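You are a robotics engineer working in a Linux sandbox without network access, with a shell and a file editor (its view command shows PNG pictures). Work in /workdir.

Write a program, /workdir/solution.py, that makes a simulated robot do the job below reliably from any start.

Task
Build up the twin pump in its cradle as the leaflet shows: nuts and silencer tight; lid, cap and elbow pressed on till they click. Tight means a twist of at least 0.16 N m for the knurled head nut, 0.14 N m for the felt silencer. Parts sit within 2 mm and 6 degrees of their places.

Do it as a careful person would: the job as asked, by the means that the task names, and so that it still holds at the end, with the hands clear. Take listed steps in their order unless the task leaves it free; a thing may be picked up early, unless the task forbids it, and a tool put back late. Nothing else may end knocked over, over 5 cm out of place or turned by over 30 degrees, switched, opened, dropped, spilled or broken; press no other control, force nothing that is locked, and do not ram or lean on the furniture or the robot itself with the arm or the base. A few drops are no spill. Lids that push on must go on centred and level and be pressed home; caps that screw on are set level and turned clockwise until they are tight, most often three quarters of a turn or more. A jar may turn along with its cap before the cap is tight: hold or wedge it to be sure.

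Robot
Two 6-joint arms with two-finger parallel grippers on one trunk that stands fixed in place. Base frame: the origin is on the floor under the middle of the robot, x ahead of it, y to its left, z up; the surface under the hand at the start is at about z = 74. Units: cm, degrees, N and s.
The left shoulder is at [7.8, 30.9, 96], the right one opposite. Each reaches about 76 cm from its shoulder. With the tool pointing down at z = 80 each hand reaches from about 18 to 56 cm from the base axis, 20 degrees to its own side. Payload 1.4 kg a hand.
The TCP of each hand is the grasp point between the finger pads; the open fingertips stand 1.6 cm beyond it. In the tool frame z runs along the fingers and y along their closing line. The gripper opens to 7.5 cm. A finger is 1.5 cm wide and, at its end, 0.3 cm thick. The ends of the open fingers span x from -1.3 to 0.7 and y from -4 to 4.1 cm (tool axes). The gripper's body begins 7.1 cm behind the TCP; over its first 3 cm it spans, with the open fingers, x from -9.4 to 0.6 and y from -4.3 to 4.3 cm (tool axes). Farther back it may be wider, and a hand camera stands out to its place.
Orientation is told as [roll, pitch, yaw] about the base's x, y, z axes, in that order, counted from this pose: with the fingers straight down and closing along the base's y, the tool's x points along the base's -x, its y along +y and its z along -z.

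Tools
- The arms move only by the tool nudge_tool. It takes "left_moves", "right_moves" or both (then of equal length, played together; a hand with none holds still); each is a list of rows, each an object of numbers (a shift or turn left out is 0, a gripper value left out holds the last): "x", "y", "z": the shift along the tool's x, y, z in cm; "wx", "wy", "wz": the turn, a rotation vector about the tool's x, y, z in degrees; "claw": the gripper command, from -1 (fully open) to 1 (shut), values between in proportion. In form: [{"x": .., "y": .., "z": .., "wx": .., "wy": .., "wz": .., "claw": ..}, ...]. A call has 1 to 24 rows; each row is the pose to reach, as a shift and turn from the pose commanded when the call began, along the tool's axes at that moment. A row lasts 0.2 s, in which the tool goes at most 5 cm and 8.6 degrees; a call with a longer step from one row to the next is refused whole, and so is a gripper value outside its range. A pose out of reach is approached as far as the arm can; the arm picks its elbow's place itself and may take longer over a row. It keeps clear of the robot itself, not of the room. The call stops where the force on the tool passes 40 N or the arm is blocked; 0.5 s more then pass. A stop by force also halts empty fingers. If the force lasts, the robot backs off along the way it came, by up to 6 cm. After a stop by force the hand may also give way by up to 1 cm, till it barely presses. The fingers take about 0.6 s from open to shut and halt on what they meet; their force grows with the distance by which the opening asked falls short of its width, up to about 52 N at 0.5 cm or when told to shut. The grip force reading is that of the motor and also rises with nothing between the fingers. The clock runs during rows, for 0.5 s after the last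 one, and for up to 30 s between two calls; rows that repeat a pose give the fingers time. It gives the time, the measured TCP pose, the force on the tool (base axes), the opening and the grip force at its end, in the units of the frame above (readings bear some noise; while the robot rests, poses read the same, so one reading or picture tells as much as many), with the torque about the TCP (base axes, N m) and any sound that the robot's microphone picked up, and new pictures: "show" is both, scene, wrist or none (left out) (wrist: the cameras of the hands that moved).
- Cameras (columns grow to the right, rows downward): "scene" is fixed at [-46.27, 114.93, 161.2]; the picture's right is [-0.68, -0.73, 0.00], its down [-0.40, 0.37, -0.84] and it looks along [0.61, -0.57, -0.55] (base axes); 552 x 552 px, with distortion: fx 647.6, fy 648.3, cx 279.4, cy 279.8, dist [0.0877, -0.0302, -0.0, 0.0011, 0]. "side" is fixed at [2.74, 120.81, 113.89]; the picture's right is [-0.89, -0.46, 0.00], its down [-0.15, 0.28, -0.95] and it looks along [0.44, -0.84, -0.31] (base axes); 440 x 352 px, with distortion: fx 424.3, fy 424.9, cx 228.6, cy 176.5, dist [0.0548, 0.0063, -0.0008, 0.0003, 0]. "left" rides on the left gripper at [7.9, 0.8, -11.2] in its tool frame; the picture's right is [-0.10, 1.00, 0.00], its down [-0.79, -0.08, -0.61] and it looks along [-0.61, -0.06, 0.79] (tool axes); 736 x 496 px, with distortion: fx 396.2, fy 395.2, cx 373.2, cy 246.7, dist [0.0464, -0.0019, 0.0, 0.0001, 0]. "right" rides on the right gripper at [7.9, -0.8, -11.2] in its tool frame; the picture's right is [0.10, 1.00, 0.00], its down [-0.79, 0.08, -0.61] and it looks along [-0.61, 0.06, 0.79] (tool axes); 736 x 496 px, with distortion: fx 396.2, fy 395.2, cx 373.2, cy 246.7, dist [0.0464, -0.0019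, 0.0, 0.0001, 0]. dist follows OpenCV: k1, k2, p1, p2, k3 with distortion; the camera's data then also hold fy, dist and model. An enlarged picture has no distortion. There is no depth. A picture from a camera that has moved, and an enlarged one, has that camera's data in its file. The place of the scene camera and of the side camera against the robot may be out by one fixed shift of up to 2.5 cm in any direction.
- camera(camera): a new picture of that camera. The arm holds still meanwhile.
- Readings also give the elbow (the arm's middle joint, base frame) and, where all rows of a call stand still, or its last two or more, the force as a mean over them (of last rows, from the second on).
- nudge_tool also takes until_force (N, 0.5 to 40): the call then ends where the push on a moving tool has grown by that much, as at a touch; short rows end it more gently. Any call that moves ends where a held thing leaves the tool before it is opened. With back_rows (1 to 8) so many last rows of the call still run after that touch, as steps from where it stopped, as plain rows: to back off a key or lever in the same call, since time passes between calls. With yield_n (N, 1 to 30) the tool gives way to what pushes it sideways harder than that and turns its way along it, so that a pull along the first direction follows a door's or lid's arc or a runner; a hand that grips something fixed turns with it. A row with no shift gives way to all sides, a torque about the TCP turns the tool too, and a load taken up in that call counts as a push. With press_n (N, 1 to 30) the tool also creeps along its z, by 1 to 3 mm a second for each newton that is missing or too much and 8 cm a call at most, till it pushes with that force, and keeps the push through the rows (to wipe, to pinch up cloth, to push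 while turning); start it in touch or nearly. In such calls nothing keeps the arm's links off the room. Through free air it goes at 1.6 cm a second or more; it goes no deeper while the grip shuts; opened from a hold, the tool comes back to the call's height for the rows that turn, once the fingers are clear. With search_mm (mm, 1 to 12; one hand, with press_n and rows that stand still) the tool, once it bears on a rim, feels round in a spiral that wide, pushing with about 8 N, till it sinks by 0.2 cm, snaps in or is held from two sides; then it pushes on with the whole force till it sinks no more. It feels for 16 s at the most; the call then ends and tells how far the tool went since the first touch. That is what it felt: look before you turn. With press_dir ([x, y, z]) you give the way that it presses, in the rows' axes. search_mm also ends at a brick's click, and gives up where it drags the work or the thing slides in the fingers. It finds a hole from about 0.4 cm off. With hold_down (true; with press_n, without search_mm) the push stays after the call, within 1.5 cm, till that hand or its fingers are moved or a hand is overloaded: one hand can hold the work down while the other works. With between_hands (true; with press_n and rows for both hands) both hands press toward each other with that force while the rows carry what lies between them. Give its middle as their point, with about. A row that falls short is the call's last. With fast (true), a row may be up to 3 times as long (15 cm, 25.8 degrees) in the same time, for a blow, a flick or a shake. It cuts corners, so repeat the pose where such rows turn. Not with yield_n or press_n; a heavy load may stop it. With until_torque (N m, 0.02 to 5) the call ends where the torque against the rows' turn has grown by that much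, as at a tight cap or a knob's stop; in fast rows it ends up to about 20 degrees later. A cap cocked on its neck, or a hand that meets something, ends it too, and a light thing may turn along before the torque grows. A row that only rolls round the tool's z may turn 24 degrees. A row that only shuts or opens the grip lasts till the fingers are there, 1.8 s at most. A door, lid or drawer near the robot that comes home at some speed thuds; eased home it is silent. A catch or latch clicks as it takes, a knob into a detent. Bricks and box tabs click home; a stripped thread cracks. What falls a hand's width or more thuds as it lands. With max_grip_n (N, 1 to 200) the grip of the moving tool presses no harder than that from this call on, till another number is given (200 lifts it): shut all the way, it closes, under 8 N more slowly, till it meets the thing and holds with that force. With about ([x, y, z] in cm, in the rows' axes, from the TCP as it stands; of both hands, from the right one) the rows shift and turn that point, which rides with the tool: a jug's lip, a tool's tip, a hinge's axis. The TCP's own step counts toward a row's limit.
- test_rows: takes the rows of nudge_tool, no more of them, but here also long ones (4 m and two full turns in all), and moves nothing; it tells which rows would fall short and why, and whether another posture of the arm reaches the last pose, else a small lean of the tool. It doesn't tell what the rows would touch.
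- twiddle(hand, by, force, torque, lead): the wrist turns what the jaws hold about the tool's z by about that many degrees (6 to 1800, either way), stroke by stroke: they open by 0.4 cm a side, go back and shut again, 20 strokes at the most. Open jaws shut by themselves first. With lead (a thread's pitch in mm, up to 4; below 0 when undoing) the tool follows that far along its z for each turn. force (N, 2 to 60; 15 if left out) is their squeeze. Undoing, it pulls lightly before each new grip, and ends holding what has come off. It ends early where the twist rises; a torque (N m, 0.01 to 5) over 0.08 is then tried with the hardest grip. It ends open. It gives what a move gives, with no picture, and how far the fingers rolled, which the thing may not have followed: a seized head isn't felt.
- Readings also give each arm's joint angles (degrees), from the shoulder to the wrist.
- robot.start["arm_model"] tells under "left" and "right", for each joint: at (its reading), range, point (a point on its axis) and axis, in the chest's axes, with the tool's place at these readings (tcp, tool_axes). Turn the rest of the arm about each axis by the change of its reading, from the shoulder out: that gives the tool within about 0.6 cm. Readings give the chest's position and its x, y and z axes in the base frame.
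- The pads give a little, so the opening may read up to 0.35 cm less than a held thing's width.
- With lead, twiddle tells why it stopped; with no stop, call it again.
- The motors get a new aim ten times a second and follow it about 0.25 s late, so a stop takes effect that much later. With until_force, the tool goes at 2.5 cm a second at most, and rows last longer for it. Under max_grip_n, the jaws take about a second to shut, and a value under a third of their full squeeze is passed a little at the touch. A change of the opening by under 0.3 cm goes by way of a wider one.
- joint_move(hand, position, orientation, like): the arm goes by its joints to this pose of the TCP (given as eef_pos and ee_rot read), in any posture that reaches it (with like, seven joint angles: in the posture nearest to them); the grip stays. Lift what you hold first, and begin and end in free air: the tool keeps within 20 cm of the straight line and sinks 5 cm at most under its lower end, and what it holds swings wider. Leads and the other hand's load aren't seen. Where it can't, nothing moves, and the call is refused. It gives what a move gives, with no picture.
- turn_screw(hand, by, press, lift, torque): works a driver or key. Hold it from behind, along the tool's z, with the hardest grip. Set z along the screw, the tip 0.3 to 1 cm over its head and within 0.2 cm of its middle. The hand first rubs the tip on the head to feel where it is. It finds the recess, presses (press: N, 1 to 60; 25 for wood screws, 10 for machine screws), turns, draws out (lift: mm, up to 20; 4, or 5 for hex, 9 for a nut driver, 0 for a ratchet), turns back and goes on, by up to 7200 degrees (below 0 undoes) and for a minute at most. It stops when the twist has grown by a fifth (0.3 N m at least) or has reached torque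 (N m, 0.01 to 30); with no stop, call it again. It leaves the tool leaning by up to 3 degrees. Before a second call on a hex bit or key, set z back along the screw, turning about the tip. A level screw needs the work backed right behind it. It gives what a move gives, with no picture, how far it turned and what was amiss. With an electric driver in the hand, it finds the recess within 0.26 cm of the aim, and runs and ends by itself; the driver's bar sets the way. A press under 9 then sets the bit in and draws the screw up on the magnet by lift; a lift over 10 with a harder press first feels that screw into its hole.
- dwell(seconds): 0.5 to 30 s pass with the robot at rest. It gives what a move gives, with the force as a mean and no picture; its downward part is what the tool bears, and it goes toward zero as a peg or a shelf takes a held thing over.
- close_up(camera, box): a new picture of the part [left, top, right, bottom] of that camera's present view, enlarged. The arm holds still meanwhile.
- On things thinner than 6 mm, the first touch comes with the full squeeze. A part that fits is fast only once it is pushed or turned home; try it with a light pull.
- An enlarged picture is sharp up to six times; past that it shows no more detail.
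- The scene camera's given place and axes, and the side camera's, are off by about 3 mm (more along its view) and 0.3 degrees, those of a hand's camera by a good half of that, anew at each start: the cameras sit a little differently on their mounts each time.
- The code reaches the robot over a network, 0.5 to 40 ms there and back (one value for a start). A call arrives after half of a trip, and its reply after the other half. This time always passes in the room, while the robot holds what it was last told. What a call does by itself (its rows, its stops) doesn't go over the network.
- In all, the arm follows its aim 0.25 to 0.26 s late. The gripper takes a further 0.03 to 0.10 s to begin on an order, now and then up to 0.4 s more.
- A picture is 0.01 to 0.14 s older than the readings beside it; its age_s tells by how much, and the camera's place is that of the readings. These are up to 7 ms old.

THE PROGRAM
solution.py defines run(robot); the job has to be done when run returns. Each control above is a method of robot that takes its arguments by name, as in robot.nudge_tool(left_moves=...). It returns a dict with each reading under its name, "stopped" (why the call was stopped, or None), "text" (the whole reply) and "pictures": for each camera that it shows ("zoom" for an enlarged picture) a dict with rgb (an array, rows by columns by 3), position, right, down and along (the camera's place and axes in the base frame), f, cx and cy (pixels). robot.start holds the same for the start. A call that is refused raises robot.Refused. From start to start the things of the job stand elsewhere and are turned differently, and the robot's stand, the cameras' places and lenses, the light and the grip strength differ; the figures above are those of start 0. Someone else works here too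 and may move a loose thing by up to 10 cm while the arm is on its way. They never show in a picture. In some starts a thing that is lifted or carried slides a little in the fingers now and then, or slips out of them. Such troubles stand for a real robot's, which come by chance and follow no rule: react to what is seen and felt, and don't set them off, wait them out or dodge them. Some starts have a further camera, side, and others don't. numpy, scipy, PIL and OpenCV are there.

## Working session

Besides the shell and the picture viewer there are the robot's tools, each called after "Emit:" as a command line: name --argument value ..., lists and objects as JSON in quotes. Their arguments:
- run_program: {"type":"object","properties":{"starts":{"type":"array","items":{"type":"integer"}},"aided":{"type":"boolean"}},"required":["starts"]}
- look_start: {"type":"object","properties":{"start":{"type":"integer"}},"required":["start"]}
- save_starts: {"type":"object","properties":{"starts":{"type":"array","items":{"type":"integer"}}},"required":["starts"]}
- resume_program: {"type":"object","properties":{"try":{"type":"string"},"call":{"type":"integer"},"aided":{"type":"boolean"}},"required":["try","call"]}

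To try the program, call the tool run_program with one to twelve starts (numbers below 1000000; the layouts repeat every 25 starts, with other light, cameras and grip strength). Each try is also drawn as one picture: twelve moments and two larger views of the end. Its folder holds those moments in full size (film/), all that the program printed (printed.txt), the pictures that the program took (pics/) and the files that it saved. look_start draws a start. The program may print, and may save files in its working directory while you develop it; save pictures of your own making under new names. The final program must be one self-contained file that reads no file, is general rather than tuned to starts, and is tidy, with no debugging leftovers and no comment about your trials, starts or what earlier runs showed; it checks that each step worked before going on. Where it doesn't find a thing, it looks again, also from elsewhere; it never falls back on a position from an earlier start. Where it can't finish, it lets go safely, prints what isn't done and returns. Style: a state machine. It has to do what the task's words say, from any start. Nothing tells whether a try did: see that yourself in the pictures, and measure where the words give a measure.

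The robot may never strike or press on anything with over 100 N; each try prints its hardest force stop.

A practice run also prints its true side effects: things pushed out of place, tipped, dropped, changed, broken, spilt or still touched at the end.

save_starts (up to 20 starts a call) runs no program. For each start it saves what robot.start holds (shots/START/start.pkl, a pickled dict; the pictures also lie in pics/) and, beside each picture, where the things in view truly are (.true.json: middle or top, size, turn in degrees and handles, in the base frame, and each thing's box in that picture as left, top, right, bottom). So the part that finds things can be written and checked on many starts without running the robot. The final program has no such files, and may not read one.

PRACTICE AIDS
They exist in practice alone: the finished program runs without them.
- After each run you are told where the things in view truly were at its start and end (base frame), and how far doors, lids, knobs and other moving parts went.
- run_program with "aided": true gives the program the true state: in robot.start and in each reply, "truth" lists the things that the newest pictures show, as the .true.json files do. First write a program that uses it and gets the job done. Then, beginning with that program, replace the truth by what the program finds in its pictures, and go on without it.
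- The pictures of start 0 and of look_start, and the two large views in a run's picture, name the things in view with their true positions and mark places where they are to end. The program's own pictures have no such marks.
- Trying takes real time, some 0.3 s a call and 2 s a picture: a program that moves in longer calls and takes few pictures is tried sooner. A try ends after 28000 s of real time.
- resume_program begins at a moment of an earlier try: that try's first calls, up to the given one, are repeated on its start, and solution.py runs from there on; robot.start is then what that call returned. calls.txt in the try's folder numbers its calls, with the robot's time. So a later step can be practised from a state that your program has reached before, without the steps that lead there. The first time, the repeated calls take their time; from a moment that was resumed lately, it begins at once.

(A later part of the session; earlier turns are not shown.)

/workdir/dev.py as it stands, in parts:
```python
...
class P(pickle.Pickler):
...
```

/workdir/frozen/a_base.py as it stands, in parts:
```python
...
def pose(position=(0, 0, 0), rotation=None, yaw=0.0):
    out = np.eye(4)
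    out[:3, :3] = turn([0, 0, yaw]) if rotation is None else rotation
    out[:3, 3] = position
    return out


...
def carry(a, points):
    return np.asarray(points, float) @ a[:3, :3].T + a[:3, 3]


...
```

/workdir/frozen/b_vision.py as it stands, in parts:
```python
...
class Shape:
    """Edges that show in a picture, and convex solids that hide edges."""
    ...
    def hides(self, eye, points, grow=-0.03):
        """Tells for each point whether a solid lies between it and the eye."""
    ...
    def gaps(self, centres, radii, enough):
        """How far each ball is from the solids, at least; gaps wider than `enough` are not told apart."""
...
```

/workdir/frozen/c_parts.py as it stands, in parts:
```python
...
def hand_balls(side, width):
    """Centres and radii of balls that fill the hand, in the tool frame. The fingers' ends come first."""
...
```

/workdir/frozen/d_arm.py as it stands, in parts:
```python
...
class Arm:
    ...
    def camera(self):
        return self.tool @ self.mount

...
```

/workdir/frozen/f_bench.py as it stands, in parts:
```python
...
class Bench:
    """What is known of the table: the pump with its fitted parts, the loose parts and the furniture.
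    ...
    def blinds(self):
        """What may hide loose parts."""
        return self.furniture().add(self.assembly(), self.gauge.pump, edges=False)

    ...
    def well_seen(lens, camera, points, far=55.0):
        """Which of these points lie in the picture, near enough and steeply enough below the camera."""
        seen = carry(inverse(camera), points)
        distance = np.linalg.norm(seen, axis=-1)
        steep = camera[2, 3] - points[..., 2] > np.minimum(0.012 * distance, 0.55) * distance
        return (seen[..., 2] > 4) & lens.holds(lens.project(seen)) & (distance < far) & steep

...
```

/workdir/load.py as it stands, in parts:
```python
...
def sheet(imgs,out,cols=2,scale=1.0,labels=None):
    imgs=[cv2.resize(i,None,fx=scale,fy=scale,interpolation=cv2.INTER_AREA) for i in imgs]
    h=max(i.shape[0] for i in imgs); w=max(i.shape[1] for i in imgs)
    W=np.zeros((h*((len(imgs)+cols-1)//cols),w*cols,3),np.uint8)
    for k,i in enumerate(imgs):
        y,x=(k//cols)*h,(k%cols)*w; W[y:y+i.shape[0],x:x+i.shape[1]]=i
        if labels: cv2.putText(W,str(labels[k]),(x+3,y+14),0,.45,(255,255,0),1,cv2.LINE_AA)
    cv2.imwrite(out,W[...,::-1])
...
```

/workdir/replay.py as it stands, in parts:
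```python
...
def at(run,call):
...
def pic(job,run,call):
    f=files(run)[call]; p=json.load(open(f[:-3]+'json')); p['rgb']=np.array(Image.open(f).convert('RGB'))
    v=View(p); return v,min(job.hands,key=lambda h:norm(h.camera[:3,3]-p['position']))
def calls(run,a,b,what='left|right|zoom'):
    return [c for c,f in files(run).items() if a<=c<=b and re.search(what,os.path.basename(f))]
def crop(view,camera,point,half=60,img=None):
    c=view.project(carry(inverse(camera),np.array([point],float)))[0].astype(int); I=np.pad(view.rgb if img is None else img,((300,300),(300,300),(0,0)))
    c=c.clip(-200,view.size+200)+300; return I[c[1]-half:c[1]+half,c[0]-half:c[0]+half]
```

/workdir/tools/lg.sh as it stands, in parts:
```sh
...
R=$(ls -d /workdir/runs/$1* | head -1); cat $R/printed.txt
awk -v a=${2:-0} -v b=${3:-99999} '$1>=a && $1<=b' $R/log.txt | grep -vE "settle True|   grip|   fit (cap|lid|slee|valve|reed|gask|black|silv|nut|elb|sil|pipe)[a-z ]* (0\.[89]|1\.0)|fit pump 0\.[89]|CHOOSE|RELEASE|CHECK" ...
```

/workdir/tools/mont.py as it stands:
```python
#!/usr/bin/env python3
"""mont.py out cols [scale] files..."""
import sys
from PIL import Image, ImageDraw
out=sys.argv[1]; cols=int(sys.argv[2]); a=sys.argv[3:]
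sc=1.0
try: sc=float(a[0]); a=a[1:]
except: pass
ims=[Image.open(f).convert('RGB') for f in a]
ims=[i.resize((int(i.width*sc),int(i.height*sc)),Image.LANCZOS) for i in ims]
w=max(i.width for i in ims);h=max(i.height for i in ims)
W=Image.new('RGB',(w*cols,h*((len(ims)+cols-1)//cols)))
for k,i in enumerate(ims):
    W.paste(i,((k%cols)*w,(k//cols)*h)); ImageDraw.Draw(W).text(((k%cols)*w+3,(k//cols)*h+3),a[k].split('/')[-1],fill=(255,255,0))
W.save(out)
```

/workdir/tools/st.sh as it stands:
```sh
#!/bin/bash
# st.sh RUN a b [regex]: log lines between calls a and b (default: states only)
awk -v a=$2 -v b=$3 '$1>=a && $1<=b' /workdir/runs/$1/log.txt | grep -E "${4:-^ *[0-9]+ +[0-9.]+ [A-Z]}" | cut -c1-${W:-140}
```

Emit:
run_program --starts '[158,160,165,173,153,170]' --aided true

```text
start 158: the program ran to its end; ended at 519 s after 297 calls; force stops 0; side effects: none; picture: runs/032_start158/film.png
truly, at the start (base frame, cm): twin cylinder sleeve middle [52.2, -7.8, 75.6], turned -137.0 degrees; pegged valve plate middle [40.6, -8.2, 74.8], turned 153.0 degrees; reed valve middle [31.0, -0.1, 74.4], turned -32.0 degrees; head gasket middle [40.5, 13.0, 75.8], turned -90.0 degrees; black intake head middle [73.3, -8.4, 75.1], turned 26.0 degrees; twin cylinder sleeve middle [22.3, -70.5, 75.6], turned -163.0 degrees; pegged valve plate middle [37.4, -49.1, 74.8], turned -20.0 degrees; reed valve middle [45.7, -54.0, 74.4], turned 73.0 degrees; head gasket middle [57.0, -71.0, 75.8], turned -90.0 degrees; silver outlet head middle [56.4, -49.8, 75.1], turned 28.0 degrees; copper link pipe middle [29.0, -29.0, 76.4], turned -90.0 degrees; twin pump capacitor middle [64.4, -9.5, 77.6], turned 99.0 degrees; knurled head nut middle [54.8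, 6.9, 74.7], turned 78.0 degrees; knurled head nut middle [61.0, 21.4, 74.7], turned 151.0 degrees; knurled head nut middle [44.4, -77.8, 74.7], turned 63.0 degrees; knurled head nut middle [27.4, -47.0, 74.7], turned 9.0 degrees
truly, at the end (base frame, cm): twin cylinder sleeve middle [52.2, -7.8, 75.6], turned -137.0 degrees; pegged valve plate middle [40.6, -8.2, 74.8], turned 153.0 degrees; reed valve middle [31.0, -0.1, 74.4], turned -32.0 degrees; head gasket middle [40.5, 13.0, 75.8], turned -90.0 degrees; black intake head middle [73.3, -8.4, 75.1], turned 26.0 degrees; twin cylinder sleeve middle [22.3, -70.5, 75.6], turned -163.0 degrees; pegged valve plate middle [37.4, -49.1, 74.8], turned -20.0 degrees; reed valve middle [45.7, -54.0, 74.4], turned 73.0 degrees; head gasket middle [57.0, -71.0, 75.8], turned -90.0 degrees; silver outlet head middle [56.4, -49.8, 75.1], turned 28.0 degrees; copper link pipe middle [29.0, -29.0, 76.4], turned -90.0 degrees; twin pump capacitor middle [49.0, -29.0, 85.7], turned 84.0 degrees; knurled head nut middle [54.8, 6.9, 74.7], turned 78.0 degrees; knurled head nut middle [44.4, -77.8, 74.7], turned 63.0 degrees; knurled head nut middle [27.4, -47.0, 74.7], turned 9.0 degrees; felt silencer middle [22.3, -19.7, 76.8], turned 4.0 degrees
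fitted 0 pump [ 43.62 -28.61  74.29]
choose: no lid can be found and taken
fitted 2 pump [ 43.64 -28.7   74.28]

start 160: the program ran to its end; ended at 186 s after 121 calls; force stops 0; side effects: none; picture: runs/032_start160/film.png
truly, at the start (base frame, cm): twin cylinder sleeve middle [56.8, 59.5, 75.6], turned -133.0 degrees; pegged valve plate middle [56.3, 27.7, 74.8], turned 133.0 degrees; reed valve middle [29.6, 44.8, 74.4], turned 56.0 degrees; head gasket middle [35.5, 68.0, 75.8], turned -90.0 degrees; black intake head middle [50.7, 74.6, 75.1], turned 179.0 degrees; twin cylinder sleeve middle [52.0, 14.6, 75.6], turned 4.0 degrees; pegged valve plate middle [37.1, 1.8, 74.8], turned -48.0 degrees; reed valve middle [19.2, 5.4, 74.4], turned -163.0 degrees; head gasket middle [52.0, -16.0, 75.8], turned -90.0 degrees; silver outlet head middle [41.2, -26.7, 75.1], turned -150.0 degrees; copper link pipe middle [24.0, 26.0, 76.4], turned -90.0 degrees; twin pump capacitor middle [59.4, 51.6, 77.6], turned -144.0 degrees; knurled head nut middle [59.1, 37.1, 74.7], turned -160.0 degrees; knurled head nut middle [47.2, 60.4, 74.7], turned 117.0 degrees; knurled head nut middle [31.0, -14.1, 74.7], turned 140.0 degrees; knurled head nut middle [53.4, -24.6, 74.7], turned 127.0 degrees
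truly, at the end (base frame, cm): twin cylinder sleeve middle [56.8, 59.5, 75.6], turned -133.0 degrees; pegged valve plate middle [56.3, 27.7, 74.8], turned 133.0 degrees; reed valve middle [29.6, 44.8, 74.4], turned 56.0 degrees; head gasket middle [35.5, 68.0, 75.8], turned -90.0 degrees; black intake head middle [50.7, 74.6, 75.1], turned 179.0 degrees; twin cylinder sleeve middle [52.0, 14.6, 75.6], turned 4.0 degrees; pegged valve plate middle [37.1, 1.8, 74.8], turned -48.0 degrees; reed valve middle [38.0, 10.0, 74.4], turned -130.0 degrees; head gasket middle [52.0, -16.0, 75.8], turned -90.0 degrees; silver outlet head middle [41.2, -26.7, 75.1], turned -150.0 degrees; twin pump capacitor middle [59.4, 51.6, 77.6], turned -144.0 degrees; knurled head nut middle [59.1, 37.1, 74.7], turned -160.0 degrees; knurled head nut middle [47.2, 60.4, 74.7], turned 117.0 degrees; knurled head nut middle [31.0, -14.1, 74.7], turned 140.0 degrees; knurled head nut middle [53.4, -24.6, 74.7], turned 127.0 degrees; felt silencer middle [28.1, 10.4, 75.6], turned 166.0 degrees
fitted 0 pump [37.45 26.13 74.29]
fitted 0 pump [37.47 26.14 74.27]
END reed valve insert

start 165: the program ran to its end; ended at 184 s after 91 calls; force stops 0; side effects: none; picture: runs/032_start165/film.png
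truly, at the start (base frame, cm): twin cylinder sleeve middle [59.3, 38.9, 75.6], turned -158.0 degrees; pegged valve plate middle [56.6, 25.7, 74.8], turned -173.0 degrees; reed valve middle [50.1, 5.4, 74.4], turned -166.0 degrees; head gasket middle [40.5, 63.0, 75.8], turned -90.0 degrees; black intake head middle [69.6, 53.3, 75.1], turned 2.0 degrees; twin cylinder sleeve middle [62.0, 6.4, 75.6], turned -79.0 degrees; pegged valve plate middle [29.0, 3.6, 74.8], turned -12.0 degrees; reed valve middle [27.5, -23.2, 74.4], turned -60.0 degrees; head gasket middle [57.0, -21.0, 75.8], turned -90.0 degrees; silver outlet head middle [53.8, -7.2, 75.1], turned 164.0 degrees; copper link pipe middle [29.0, 21.0, 76.4], turned -90.0 degrees; twin pump capacitor middle [64.7, 29.5, 77.6], turned -66.0 degrees; knurled head nut middle [42.5, 38.6, 74.7], turned -84.0 degrees; knurled head nut middle [33.0, 35.1, 74.7], turned 90.0 degrees; knurled head nut middle [36.7, -3.2, 74.7], turned 0.0 degrees; knurled head nut middle [44.8, -15.0, 74.7], turned -166.0 degrees
truly, at the end (base frame, cm): twin cylinder sleeve middle [59.3, 38.9, 75.6], turned -158.0 degrees; pegged valve plate middle [56.6, 25.7, 74.8], turned -173.0 degrees; reed valve middle [50.1, 5.4, 74.4], turned -166.0 degrees; head gasket middle [40.5, 63.0, 75.8], turned -90.0 degrees; black intake head middle [69.6, 53.3, 75.1], turned 2.0 degrees; twin cylinder sleeve middle [62.0, 6.4, 75.6], turned -79.0 degrees; pegged valve plate middle [29.0, 3.6, 74.8], turned -12.0 degrees; reed valve middle [27.5, -23.2, 74.4], turned -60.0 degrees; head gasket middle [57.0, -21.0, 75.8], turned -90.0 degrees; silver outlet head middle [53.8, -7.2, 75.1], turned 164.0 degrees; copper link pipe middle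 [29.0, 21.0, 76.4], turned -90.0 degrees; twin pump capacitor middle [64.7, 29.5, 77.6], turned -66.0 degrees; knurled head nut middle [42.5, 38.6, 74.7], turned -84.0 degrees; knurled head nut middle [33.0, 35.1, 74.7], turned 90.0 degrees; knurled head nut middle [36.7, -3.2, 74.7], turned 0.0 degrees; knurled head nut middle [44.8, -15.0, 74.7], turned -166.0 degrees
fitted 0 pump [42.63 21.34 74.29]
choose: no elbow can be found and taken
choose: no elbow can be found and taken
fitted 0 pump [42.61 21.32 74.29]
END elbow recover

start 173: the program ran to its end; ended at 293 s after 167 calls; force stops 0; side effects: none; picture: runs/032_start173/film.png
truly, at the start (base frame, cm): twin cylinder sleeve middle [52.2, 41.9, 75.6], turned -32.0 degrees; pegged valve plate middle [33.3, 39.5, 74.8], turned 24.0 degrees; reed valve middle [53.5, 34.6, 74.4], turned 0.0 degrees; head gasket middle [40.5, 63.0, 75.8], turned -90.0 degrees; black intake head middle [65.4, 65.9, 75.1], turned 74.0 degrees; twin cylinder sleeve middle [62.0, 38.1, 75.6], turned -122.0 degrees; pegged valve plate middle [47.6, -31.8, 74.8], turned -31.0 degrees; reed valve middle [59.6, 23.8, 74.4], turned -61.0 degrees; head gasket middle [57.0, -21.0, 75.8], turned -90.0 degrees; silver outlet head middle [50.6, 1.6, 75.1], turned -158.0 degrees; copper link pipe middle [29.0, 21.0, 76.4], turned -90.0 degrees; twin pump capacitor middle [39.0, 71.3, 77.6], turned -65.0 degrees; knurled head nut middle [64.4, 55.8, 74.7], turned 40.0 degrees; knurled head nut middle [58.2, 56.4, 74.7], turned -118.0 degrees; knurled head nut middle [45.5, -18.7, 74.7], turned -74.0 degrees; knurled head nut middle [24.1, -4.3, 74.7], turned 58.0 degrees
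truly, at the end (base frame, cm): twin cylinder sleeve middle [52.2, 41.9, 75.6], turned -32.0 degrees; pegged valve plate middle [33.3, 39.5, 74.8], turned 24.0 degrees; reed valve middle [53.5, 34.6, 74.4], turned 0.0 degrees; head gasket middle [40.5, 63.0, 75.8], turned -90.0 degrees; black intake head middle [65.4, 65.9, 75.1], turned 74.0 degrees; twin cylinder sleeve middle [62.0, 38.1, 75.6], turned -122.0 degrees; pegged valve plate middle [47.6, -31.8, 74.8], turned -31.0 degrees; reed valve middle [59.6, 23.8, 74.4], turned -61.0 degrees; head gasket middle [57.0, -21.0, 75.8], turned -90.0 degrees; silver outlet head middle [50.6, 1.6, 75.1], turned -158.0 degrees; copper link pipe middle [29.0, 21.0, 76.4], turned -90.0 degrees; twin pump capacitor middle [39.0, 71.3, 77.6], turned -65.0 degrees; knurled head nut middle [64.4, 55.8, 74.7], turned 40.0 degrees; knurled head nut middle [58.2, 56.4, 74.7], turned -118.0 degrees; knurled head nut middle [45.5, -18.7, 74.7], turned -74.0 degrees; knurled head nut middle [24.1, -4.3, 74.7], turned 58.0 degrees
fitted 0 pump [42.06 21.52 74.31]
fitted 0 pump [42.04 21.48 74.31]
END elbow insert
take: the elbow is no longer there
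take: the elbow is no longer there
take: the elbow is no longer there
take: the elbow is no longer there
fitted 0 pump [41.94 21.44 74.29]
END elbow recover

start 153: the program ran to its end; ended at 240 s after 156 calls; force stops 0; side effects: none; picture: runs/032_start153/film.png
truly, at the start (base frame, cm): twin cylinder sleeve middle [23.7, 45.1, 75.6], turned 41.0 degrees; pegged valve plate middle [65.3, 19.3, 74.8], turned 98.0 degrees; reed valve middle [31.2, 39.3, 74.4], turned 47.0 degrees; head gasket middle [40.5, 63.0, 75.8], turned -90.0 degrees; black intake head middle [73.4, 57.4, 75.1], turned -47.0 degrees; twin cylinder sleeve middle [56.2, 27.8, 75.6], turned -170.0 degrees; pegged valve plate middle [35.4, -1.4, 74.8], turned 111.0 degrees; reed valve middle [32.8, 9.2, 74.4], turned 90.0 degrees; head gasket middle [57.0, -21.0, 75.8], turned -90.0 degrees; silver outlet head middle [33.9, -29.9, 75.1], turned -137.0 degrees; copper link pipe middle [29.0, 21.0, 76.4], turned -90.0 degrees; twin pump capacitor middle [65.4, 48.3, 77.6], turned -7.0 degrees; knurled head nut middle [37.5, 41.0, 74.7], turned 122.0 degrees; knurled head nut middle [52.9, 60.8, 74.7], turned -148.0 degrees; knurled head nut middle [46.5, 1.4, 74.7], turned 110.0 degrees; knurled head nut middle [55.1, -11.1, 74.7], turned 161.0 degrees
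truly, at the end (base frame, cm): twin cylinder sleeve middle [23.7, 45.1, 75.6], turned 41.0 degrees; pegged valve plate middle [65.3, 19.3, 74.8], turned 98.0 degrees; reed valve middle [31.2, 39.3, 74.4], turned 47.0 degrees; head gasket middle [40.5, 63.0, 75.8], turned -90.0 degrees; black intake head middle [73.4, 57.4, 75.1], turned -47.0 degrees; twin cylinder sleeve middle [56.2, 27.8, 75.6], turned -170.0 degrees; pegged valve plate middle [35.4, -1.4, 74.8], turned 111.0 degrees; reed valve middle [32.8, 9.2, 74.4], turned 90.0 degrees; head gasket middle [57.0, -21.0, 75.8], turned -90.0 degrees; silver outlet head middle [33.9, -29.9, 75.1], turned -137.0 degrees; copper link pipe middle [29.0, 21.0, 76.4], turned -90.0 degrees; twin pump capacitor middle [65.4, 48.3, 77.6], turned -7.0 degrees; knurled head nut middle [37.5, 41.0, 74.7], turned 122.0 degrees; knurled head nut middle [52.9, 60.8, 74.7], turned -148.0 degrees; knurled head nut middle [46.5, 1.4, 74.7], turned 110.0 degrees; felt silencer middle [45.6, 39.7, 76.8], turned -115.0 degrees
fitted 0 pump [43.55 20.77 74.26]
fitted 0 pump [43.58 20.73 74.25]
END elbow insert
fitted 0 pump [43.61 20.75 74.23]
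END elbow insert

start 170: the program ran to its end; ended at 327 s after 197 calls; force stops 0; side effects: none; picture: runs/032_start170/film.png
truly, at the start (base frame, cm): twin cylinder sleeve middle [59.1, 20.3, 75.6], turned -38.0 degrees; pegged valve plate middle [54.3, 39.4, 74.8], turned -5.0 degrees; reed valve middle [61.3, 46.6, 74.4], turned 47.0 degrees; head gasket middle [40.5, 63.0, 75.8], turned -90.0 degrees; black intake head middle [71.0, 26.7, 75.1], turned 88.0 degrees; twin cylinder sleeve middle [58.3, -2.8, 75.6], turned 75.0 degrees; pegged valve plate middle [42.7, -0.4, 74.8], turned 29.0 degrees; reed valve middle [40.4, 39.1, 74.4], turned -100.0 degrees; head gasket middle [56.6, -21.0, 75.8], turned -92.0 degrees; silver outlet head middle [37.7, -22.3, 75.1], turned 79.0 degrees; copper link pipe middle [29.0, 21.0, 76.4], turned -90.0 degrees; twin pump capacitor middle [22.5, 29.8, 77.6], turned 51.0 degrees; knurled head nut middle [60.7, 52.5, 74.7], turned -133.0 degrees; knurled head nut middle [38.5, 72.6, 74.7], turned -117.0 degrees; knurled head nut middle [54.7, 13.9, 74.7], turned 10.0 degrees; knurled head nut middle [51.3, 0.0, 74.7], turned 157.0 degrees
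truly, at the end (base frame, cm): twin cylinder sleeve middle [59.1, 20.3, 75.6], turned -38.0 degrees; pegged valve plate middle [54.3, 39.4, 74.8], turned -5.0 degrees; reed valve middle [61.3, 46.6, 74.4], turned 47.0 degrees; head gasket middle [40.5, 63.0, 75.8], turned -90.0 degrees; black intake head middle [71.0, 26.7, 75.1], turned 88.0 degrees; twin cylinder sleeve middle [58.3, -2.8, 75.6], turned 75.0 degrees; pegged valve plate middle [42.7, -0.4, 74.8], turned 29.0 degrees; reed valve middle [40.4, 39.1, 74.4], turned -100.0 degrees; head gasket middle [56.6, -21.0, 75.8], turned -92.0 degrees; silver outlet head middle [37.7, -22.3, 75.1], turned 79.0 degrees; copper link pipe middle [29.0, 21.0, 76.4], turned -90.0 degrees; twin pump capacitor middle [22.5, 29.8, 77.6], turned 51.0 degrees; knurled head nut middle [60.7, 52.5, 74.7], turned -133.0 degrees; knurled head nut middle [38.5, 72.6, 74.7], turned -117.0 degrees; knurled head nut middle [54.7, 13.9, 74.7], turned 10.0 degrees; knurled head nut middle [51.3, 0.0, 74.7], turned 157.0 degrees
fitted 0 pump [42.54 21.   74.29]
fitted 0 pump [42.5  20.96 74.28]
END elbow insert
fitted 0 pump [42.51 20.93 74.28]
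END elbow insert
```

```bash
cd /workdir; for s in 158 160 165 173; do echo == $s; W=200 tools/st.sh 032_start$s 40 999 | grep -v "CHOOSE\|RECOVER\|RELEASE\|CHECK" | sed -E 's/ +/ /g; s/cpu [0-9]+//'; done; grep -h LOOSE runs/032_start{153,170}/log.txt
```

```text
== 158
 92 200.8 LOOSE [('silencer', [22.9, -19.5], 0), ('elbow', [29.1, -58.2], 124), ('cap', [63.8, -31.9], 0)]
 92 200.8 APPROACH capacitor right capacitor at [64.9 -9.6] tilt 35 cost 1.9 -> [37.5 1.4] 
 98 214.7 TAKE capacitor 
 110 227.0 STAGE capacitor 
 122 240.8 APPROACH capacitor right capacitor at [37.6 1.4] tilt 10 cost 0.4 -> seat 
 125 243.2 TAKE capacitor 
 136 255.0 BRING capacitor 
 138 258.8 INSERT capacitor 
 165 281.6 FITTED capacitor [ 6.01 -0.02 7.94 0.07 -0.22 -0. ]
 211 392.7 TROUBLE choose
 221 433.6 APPROACH lid right lid at [ 55.6 -25.1] tilt 35 cost 4.2 -> [ 41.5 -60.7] 
 227 446.5 TAKE lid 
 238 457.8 STAGE lid 
 251 474.0 APPROACH lid right lid at [ 41.6 -60.8] tilt 10 cost 1.2 -> seat 
 255 478.6 TAKE lid 
 265 489.3 BRING lid 
 267 493.3 INSERT lid 
 297 519.0 FITTED lid [-4.51 -0. 10.12 -0.22 0.33 -0.4 ]
== 160
 59 115.1 LOOSE [('lid', [50.8, -1.8], 122), ('silencer', [28.6, 13.0], 0), ('cap', [40.4, 78.0], 0), ('elbow', [34.9, 43.9], 68)]
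 59 115.1 APPROACH reed valve left reed valve at [18.8 5.5] tilt -15 cost 2.9 -> [25.5 4.1] 
 64 128.2 TAKE reed valve 
 79 141.5 STAGE reed valve 
 91 153.6 APPROACH reed valve left reed valve at [25.7 4.2] tilt 0 cost 0.6 -> seat 
 95 157.8 TAKE reed valve 
 106 168.0 BRING reed valve 
 108 171.6 END reed valve insert
== 165
 83 167.3 LOOSE [('lid', [28.2, -12.5], 70), ('cap', [33.4, 50.8], 0), ('silencer', [40.3, 47.9], 0), ('elbow', [33.3, 21.2], 82)]
 83 167.3 TROUBLE choose
 91 183.9 TROUBLE choose
 91 183.9 END elbow recover
== 173
 62 119.9 LOOSE [('silencer', [27.9, 50.0], 0), ('elbow', [29.4, 3.5], -97), ('cap', [28.2, 59.8], 0), ('lid', [67.1, 18.3], 163)]
 62 119.9 APPROACH elbow left elbow at [29.4 3.5] tilt 10 cost 0.6 -> seat 
 67 129.8 TAKE elbow 
 77 139.7 BRING elbow 
 79 144.0 END elbow insert
 92 158.5 APPROACH elbow left elbow at [39.5 5.6] tilt 10 cost 0.5 -> seat 
 98 165.2 APPROACH elbow left elbow~0 at [36.8 5.7] tilt 0 cost 8.3 -> [39.5 1.5] 
 102 176.5 TAKE elbow 
 111 186.0 STAGE elbow 
 124 199.1 APPROACH elbow right elbow~0 at [39.4 1.5] tilt 48 cost 7.3 -> [31.5 -2.5] 
 129 213.8 TAKE elbow 
 131 216.6 TROUBLE take
 136 222.9 APPROACH elbow left elbow~0 at [39.3 1.3] tilt 48 cost 7.9 -> [19.5 51.4] 
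 141 240.3 TAKE elbow 
 143 243.5 TROUBLE take
 148 249.8 APPROACH elbow right elbow~0 at [39.5 1.4] tilt 48 cost 8.8 -> [31.5 -2.6] 
 153 265.0 TAKE elbow 
 155 268.1 TROUBLE take
 160 274.3 APPROACH elbow left elbow~0 at [39.3 1.3] tilt 48 cost 9.4 -> [19.5 51.4] 
 165 289.9 TAKE elbow 
 167 293.1 TROUBLE take
 167 293.1 END elbow recover
  58  113.2 LOOSE [('lid', [54.2, -0.7], 99), ('elbow', [55.8, 20.7], 169), ('silencer', [46.0, 39.5], 0), ('cap', [59.0, 54.1], 0)]
  96  195.0 LOOSE [('elbow', [53.2, 6.7], 151), ('silencer', [41.9, 45.7], 0), ('cap', [50.7, 64.9], 0), ('lid', [33.0, -7.6], -178)]
```

```bash
cd /workdir; tools/st.sh 032_start173 79 96 . | grep -v "fit pump" | sed -E 's/ +/ /g'; tools/st.sh 032_start173 129 145 "fit elbow"; cd runs/032_start173/ov; ../../../py ../../../tools/mont.py /workdir/tmp.png 3 0.55 0069_elbow.jpg 0077_elbow.jpg 009[3-6]_elbow.jpg 0129_elbow~0.jpg 0131_elbow~0.jpg 0143_elbow~0.jpg
```

```text
 79 144.0 fit elbow 0.71 129 [-0.08 -0.06 0.05 0.16 0.18 0.02]
 79 144.0 fit elbow 0.68 142 [-0.23 -0.05 0.23 0.22 -0.1 0.15]
 79 144.0 hold [-0.08 -0.06 0.05 0.16 0.18 0.02]
 79 144.0 END elbow insert
 81 146.8 scan 19 sure 19 []
 81 146.8 fit elbow 0.73 129 [-0.02 -0.07 0. -0.04 -1.18 -0.22]
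 81 146.8 fit elbow 0.73 132 [-0.1 -0.07 0.13 -0.03 -1.86 -0.13]
 81 146.8 hold [-0.02 -0.07 0. -0.04 -1.18 -0.22]
 83 149.8 settle True [ 0.04 -0.1 0.1 -0.28 -0.23 0.36]
 84 150.5 sink 0.30 0.21 [ -2.59 -15.93 -0.01 0.14 -0.01 -41.17] [-1.3 1.6 2.5] 0
 85 151.3 sink 0.17 0.18 [ -2.56 -15.86 -0.18 0.13 -0.01 -41.14] [-4.9 3.3 1.5] 0
 86 152.0 sink 0.15 0.06 [ -2.67 -15.88 -0.24 0.27 0.13 -41.23] [-4. 3.3 2.6] 0
 87 152.7 sink 0.15 -0.01 [ -2.63 -15.86 -0.23 0.19 0.07 -41.25] [-0.9 -0.3 2.3] 0
 88 153.6 bear [-0. -0. -2.] [ -2.67 -15.89 -0.22 0.27 0.01 -41.37] [-1. 0.4 1. ] 0
 89 154.6 bear [0. 0. 0.] [ -2.63 -15.85 -0.22 0.18 0.12 -41.24] [-0.5 1.7 0.4] 0
 90 155.9 grip 3.50 -> 3.49 0.00
 91 156.8 grip 4.40 -> 4.41 0.10
 92 158.5 CHOOSE elbow cpu 0
 92 158.5 APPROACH elbow left elbow at [39.5 5.6] tilt 10 cost 0.5 -> seat cpu 0
 94 159.8 scan 20 sure 20 []
 95 159.8 fit elbow 0.18 175 [-2.15 -0.61 -0.03 -0.1 0.03 -2.69]
 95 159.8 see False [39.55 5.57 74. ] -40.43 tips [38.77 5.23 83.56]
 96 161.9 grip 7.50 -> 7.48 0.10
 129  213.8    fit elbow~0 0.84 218 [-0.06 -0.21  0.07 -1.06  0.4  -2.18]
 131  216.6    fit elbow~0 0.81 181 [-0.1  -0.05  0.03  0.1   0.97 -0.35]
 141  240.3    fit elbow~0 0.78 170 [ 0.16  0.03 -0.01  0.21  0.2   0.23]
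 143  243.5    fit elbow~0 0.77 166 [ 0.02  0.09  0.11  0.53  0.64 -0.26]
```

View /workdir/tmp.png

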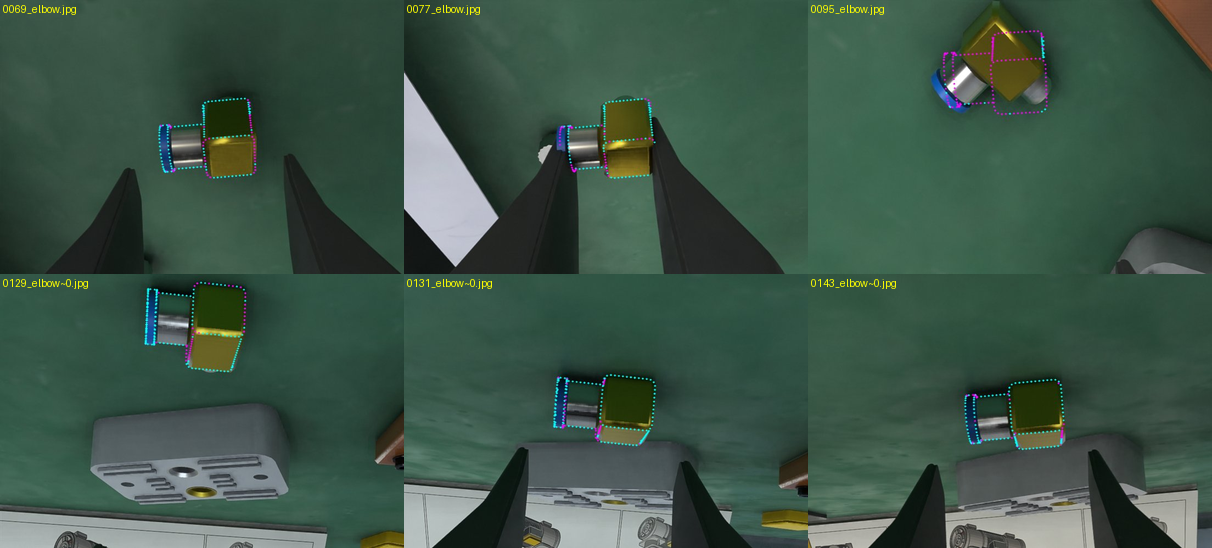

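```bash
cd /workdir; cat > scratch/t160.py <<'E'
from replay import *
run='032_start160'; ims=[];labs=[]
for c in calls(run,59,121,'left|right'):
    job=at(run,c); v,h=pic(job,run,c); ims.append(v.rgb); labs.append(c)
out=[]
for c in range(60,121):
    job=at(run,c); h=job.hands[0]; ob=Shape().add(SILENCER.shape,pose([28.6,13,74]))
    g=ob.gaps(carry(h.tool,hand_balls('left',h.width)[0]),hand_balls('left',h.width)[1],9); 
    if g.min()<2: out.append((c,round(float(g.min()),1)))
print(out,hand_balls('left',h.width)[0][g.argmin()])
ims=ims[:3]; labs=labs[:3]
run='032_start158'; cr=[];lb=[]
for c in calls(run,20,222,'left|right'):
    job=at(run,c)
    if job.bench.leaflets is None: continue
    v,h=pic(job,run,c); P=np.array([55.6,-25.1,75.0])
    if Bench.well_seen(v,h.camera,P[None])[0] and not job.bench.blinds().hides(h.camera[:3,3],P[None])[0]:
        cr.append(crop(v,h.camera,P,60)); lb.append(c)
print(lb); sheet(cr,'tmp2.png',6,1.0,lb); ims.append(cv2.imread('tmp2.png')[:496,:736,::-1]); sheet(ims,'tmp.png',2,0.7,labs+[''])
E
./py scratch/t160.py; tools/st.sh 032_start160 59 95 . | grep -v "fit pump\|grip\|hold" | sed -E 's/ +/ /g'
```

```text
[(65, 1.4), (66, 1.4), (67, 1.0), (68, 1.0), (69, 0.9), (70, 1.1), (71, 0.9), (72, 1.0), (73, 1.0), (74, 1.1), (75, 1.0), (76, 1.1), (77, 1.3)] [-0.25 -2.25 -3.9 ]
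[43, 49, 69, 73, 87, 138, 184, 188, 194, 198, 221]
 59 115.1 scan 20 sure 20 []
 59 115.1 LOOSE [('lid', [50.8, -1.8], 122), ('silencer', [28.6, 13.0], 0), ('cap', [40.4, 78.0], 0), ('elbow', [34.9, 43.9], 68)]
 59 115.1 CHOOSE reed valve cpu 0
 59 115.1 APPROACH reed valve left reed valve at [18.8 5.5] tilt -15 cost 2.9 -> [25.5 4.1] cpu 2
 63 128.2 scan 19 sure 19 []
 64 128.2 fit reed valve 0.96 130 [-0. -0. 0.06 0.17 -0.13 0.04]
 64 128.2 TAKE reed valve cpu 3
 66 130.6 fit reed valve 0.00 0 [0. 0. 0. 0. 0. 0.]
 66 130.6 see None [18.71 5.67 74. ] -73.37 tips [18.63 5.41 76.02]
 71 134.7 settle False [-0.11 -0.06 -0.15 -0.94 0.68 -0.27]
 74 137.0 settle False [ 0.06 0.02 -0.36 -0.85 0.26 0.31]
 75 137.7 sink 0.36 0.09 [18.18 5.53 74.7 ] [-4.2 0.6 14.4] 0
 79 141.5 fit reed valve 0.90 115 [ 0. 0.09 0.03 0.09 -1.99 2.4 ]
 79 141.5 STAGE reed valve cpu 4
 81 143.0 scan 18 sure 18 []
 81 143.0 fit reed valve 0.81 114 [ 0.01 0.09 0.02 0.34 -1.04 1.89]
 83 146.0 settle True [-0.08 0.05 -0.03 0.1 -0.09 0.09]
 84 146.7 sink 0.38 0.28 [-11.86 -21.92 0.05 -0.08 0.03 -80.18] [-1. 0.2 2.3] 0
 85 147.4 sink 0.21 0.08 [-11.87 -21.96 -0.03 -0.08 0.03 -80.21] [-0.2 -0.6 2.8] 0
 86 148.1 sink 0.16 0.01 [-11.84 -21.98 -0.04 -0.16 -0.08 -80.18] [ 1.3 -2.6 3. ] 0
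 87 149.1 bear [-0. -0. -2.] [-11.84 -21.97 -0.01 -0.16 0.05 -80.09] [ 0.4 -0.8 1.7] 0
 88 150.0 bear [0. 0. 0.] [-11.89 -21.92 0.03 -0.09 0.1 -80.11] [ 1. -1.5 -0.3] 0
 91 153.6 CHOOSE reed valve cpu 5
 91 153.6 APPROACH reed valve left reed valve at [25.7 4.2] tilt 0 cost 0.6 -> seat cpu 5
 94 157.8 scan 19 sure 19 []
 95 157.8 fit reed valve 0.99 138 [ 0.22 0. 0.03 0.22 0.08 -1.82]
 95 157.8 TAKE reed valve cpu 6
```

View /workdir/tmp.png

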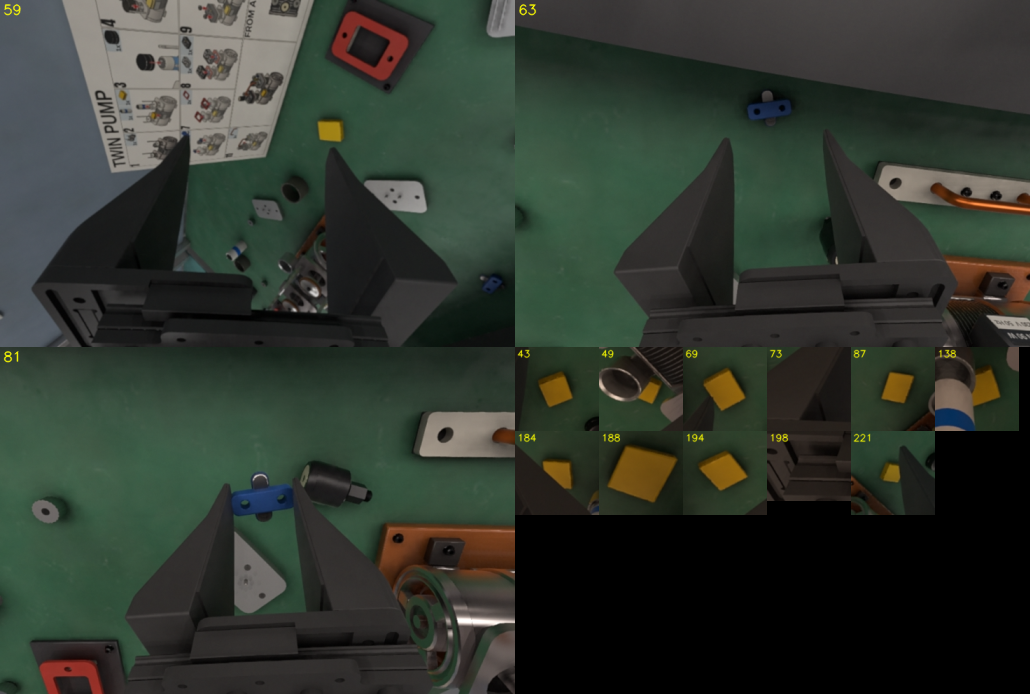

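```bash
cd /workdir && ls && wc -l src/*.py && cat solution.py | head -40 && ls runs | tail -20 && find . -type f | wc -l
```

```text
__pycache__
dev.py
devlib.py
frozen
kin.py
load.py
mon.txt
pics
protos.py
py
replay.py
runs
scratch
shots
solution.py
src
start0
tmp.png
tmp2.png
tools
   118 src/a_base.py
   418 src/b_vision.py
   173 src/c_parts.py
   259 src/c_parts_kinds.py
   376 src/d_arm.py
    97 src/e_route.py
   222 src/f_bench.py
   517 src/g_hand.py
   578 src/h_job.py
  2758 total
import os, sys
sys.path[:0] = ['/workdir/scratch', '/workdir']
os.environ['SRC'] = '/workdir/frozen'
from dev import *


def run(robot):
    start = int(os.getcwd().rpartition('start')[2])
    job = dev_run(robot, until=lambda j: j.state == 'choose')
    log('LOOSE', [(p.kind.name, p.place[:2].round(1).tolist(), round(yaw_of(p.pose))) for p in job.bench.loose if p.kind in (LID, CAP, ELBOW, SILENCER)])
    if start == 158:
        dev_loop(job, robot, lambda j: j.step.kind is CAP or j.troubles > 3)
    elif start == 160:
        job.bench.loose = [p for p in job.bench.loose if p.kind is not REED or p.place[0] < 22]
        job.steps.remove([s for s in job.steps if s.kind is REED][0])
        pick_only(job, robot, REED)
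    else:
        pick_only(job, robot, ELBOW, 2)
030_start3
030_start5
031_start150
031_start152
031_start153
031_start158
031_start159
031_start160
031_start164
031_start165
031_start167
031_start170
031_start171
031_start173
032_start153
032_start158
032_start160
032_start165
032_start170
032_start173
2056
```

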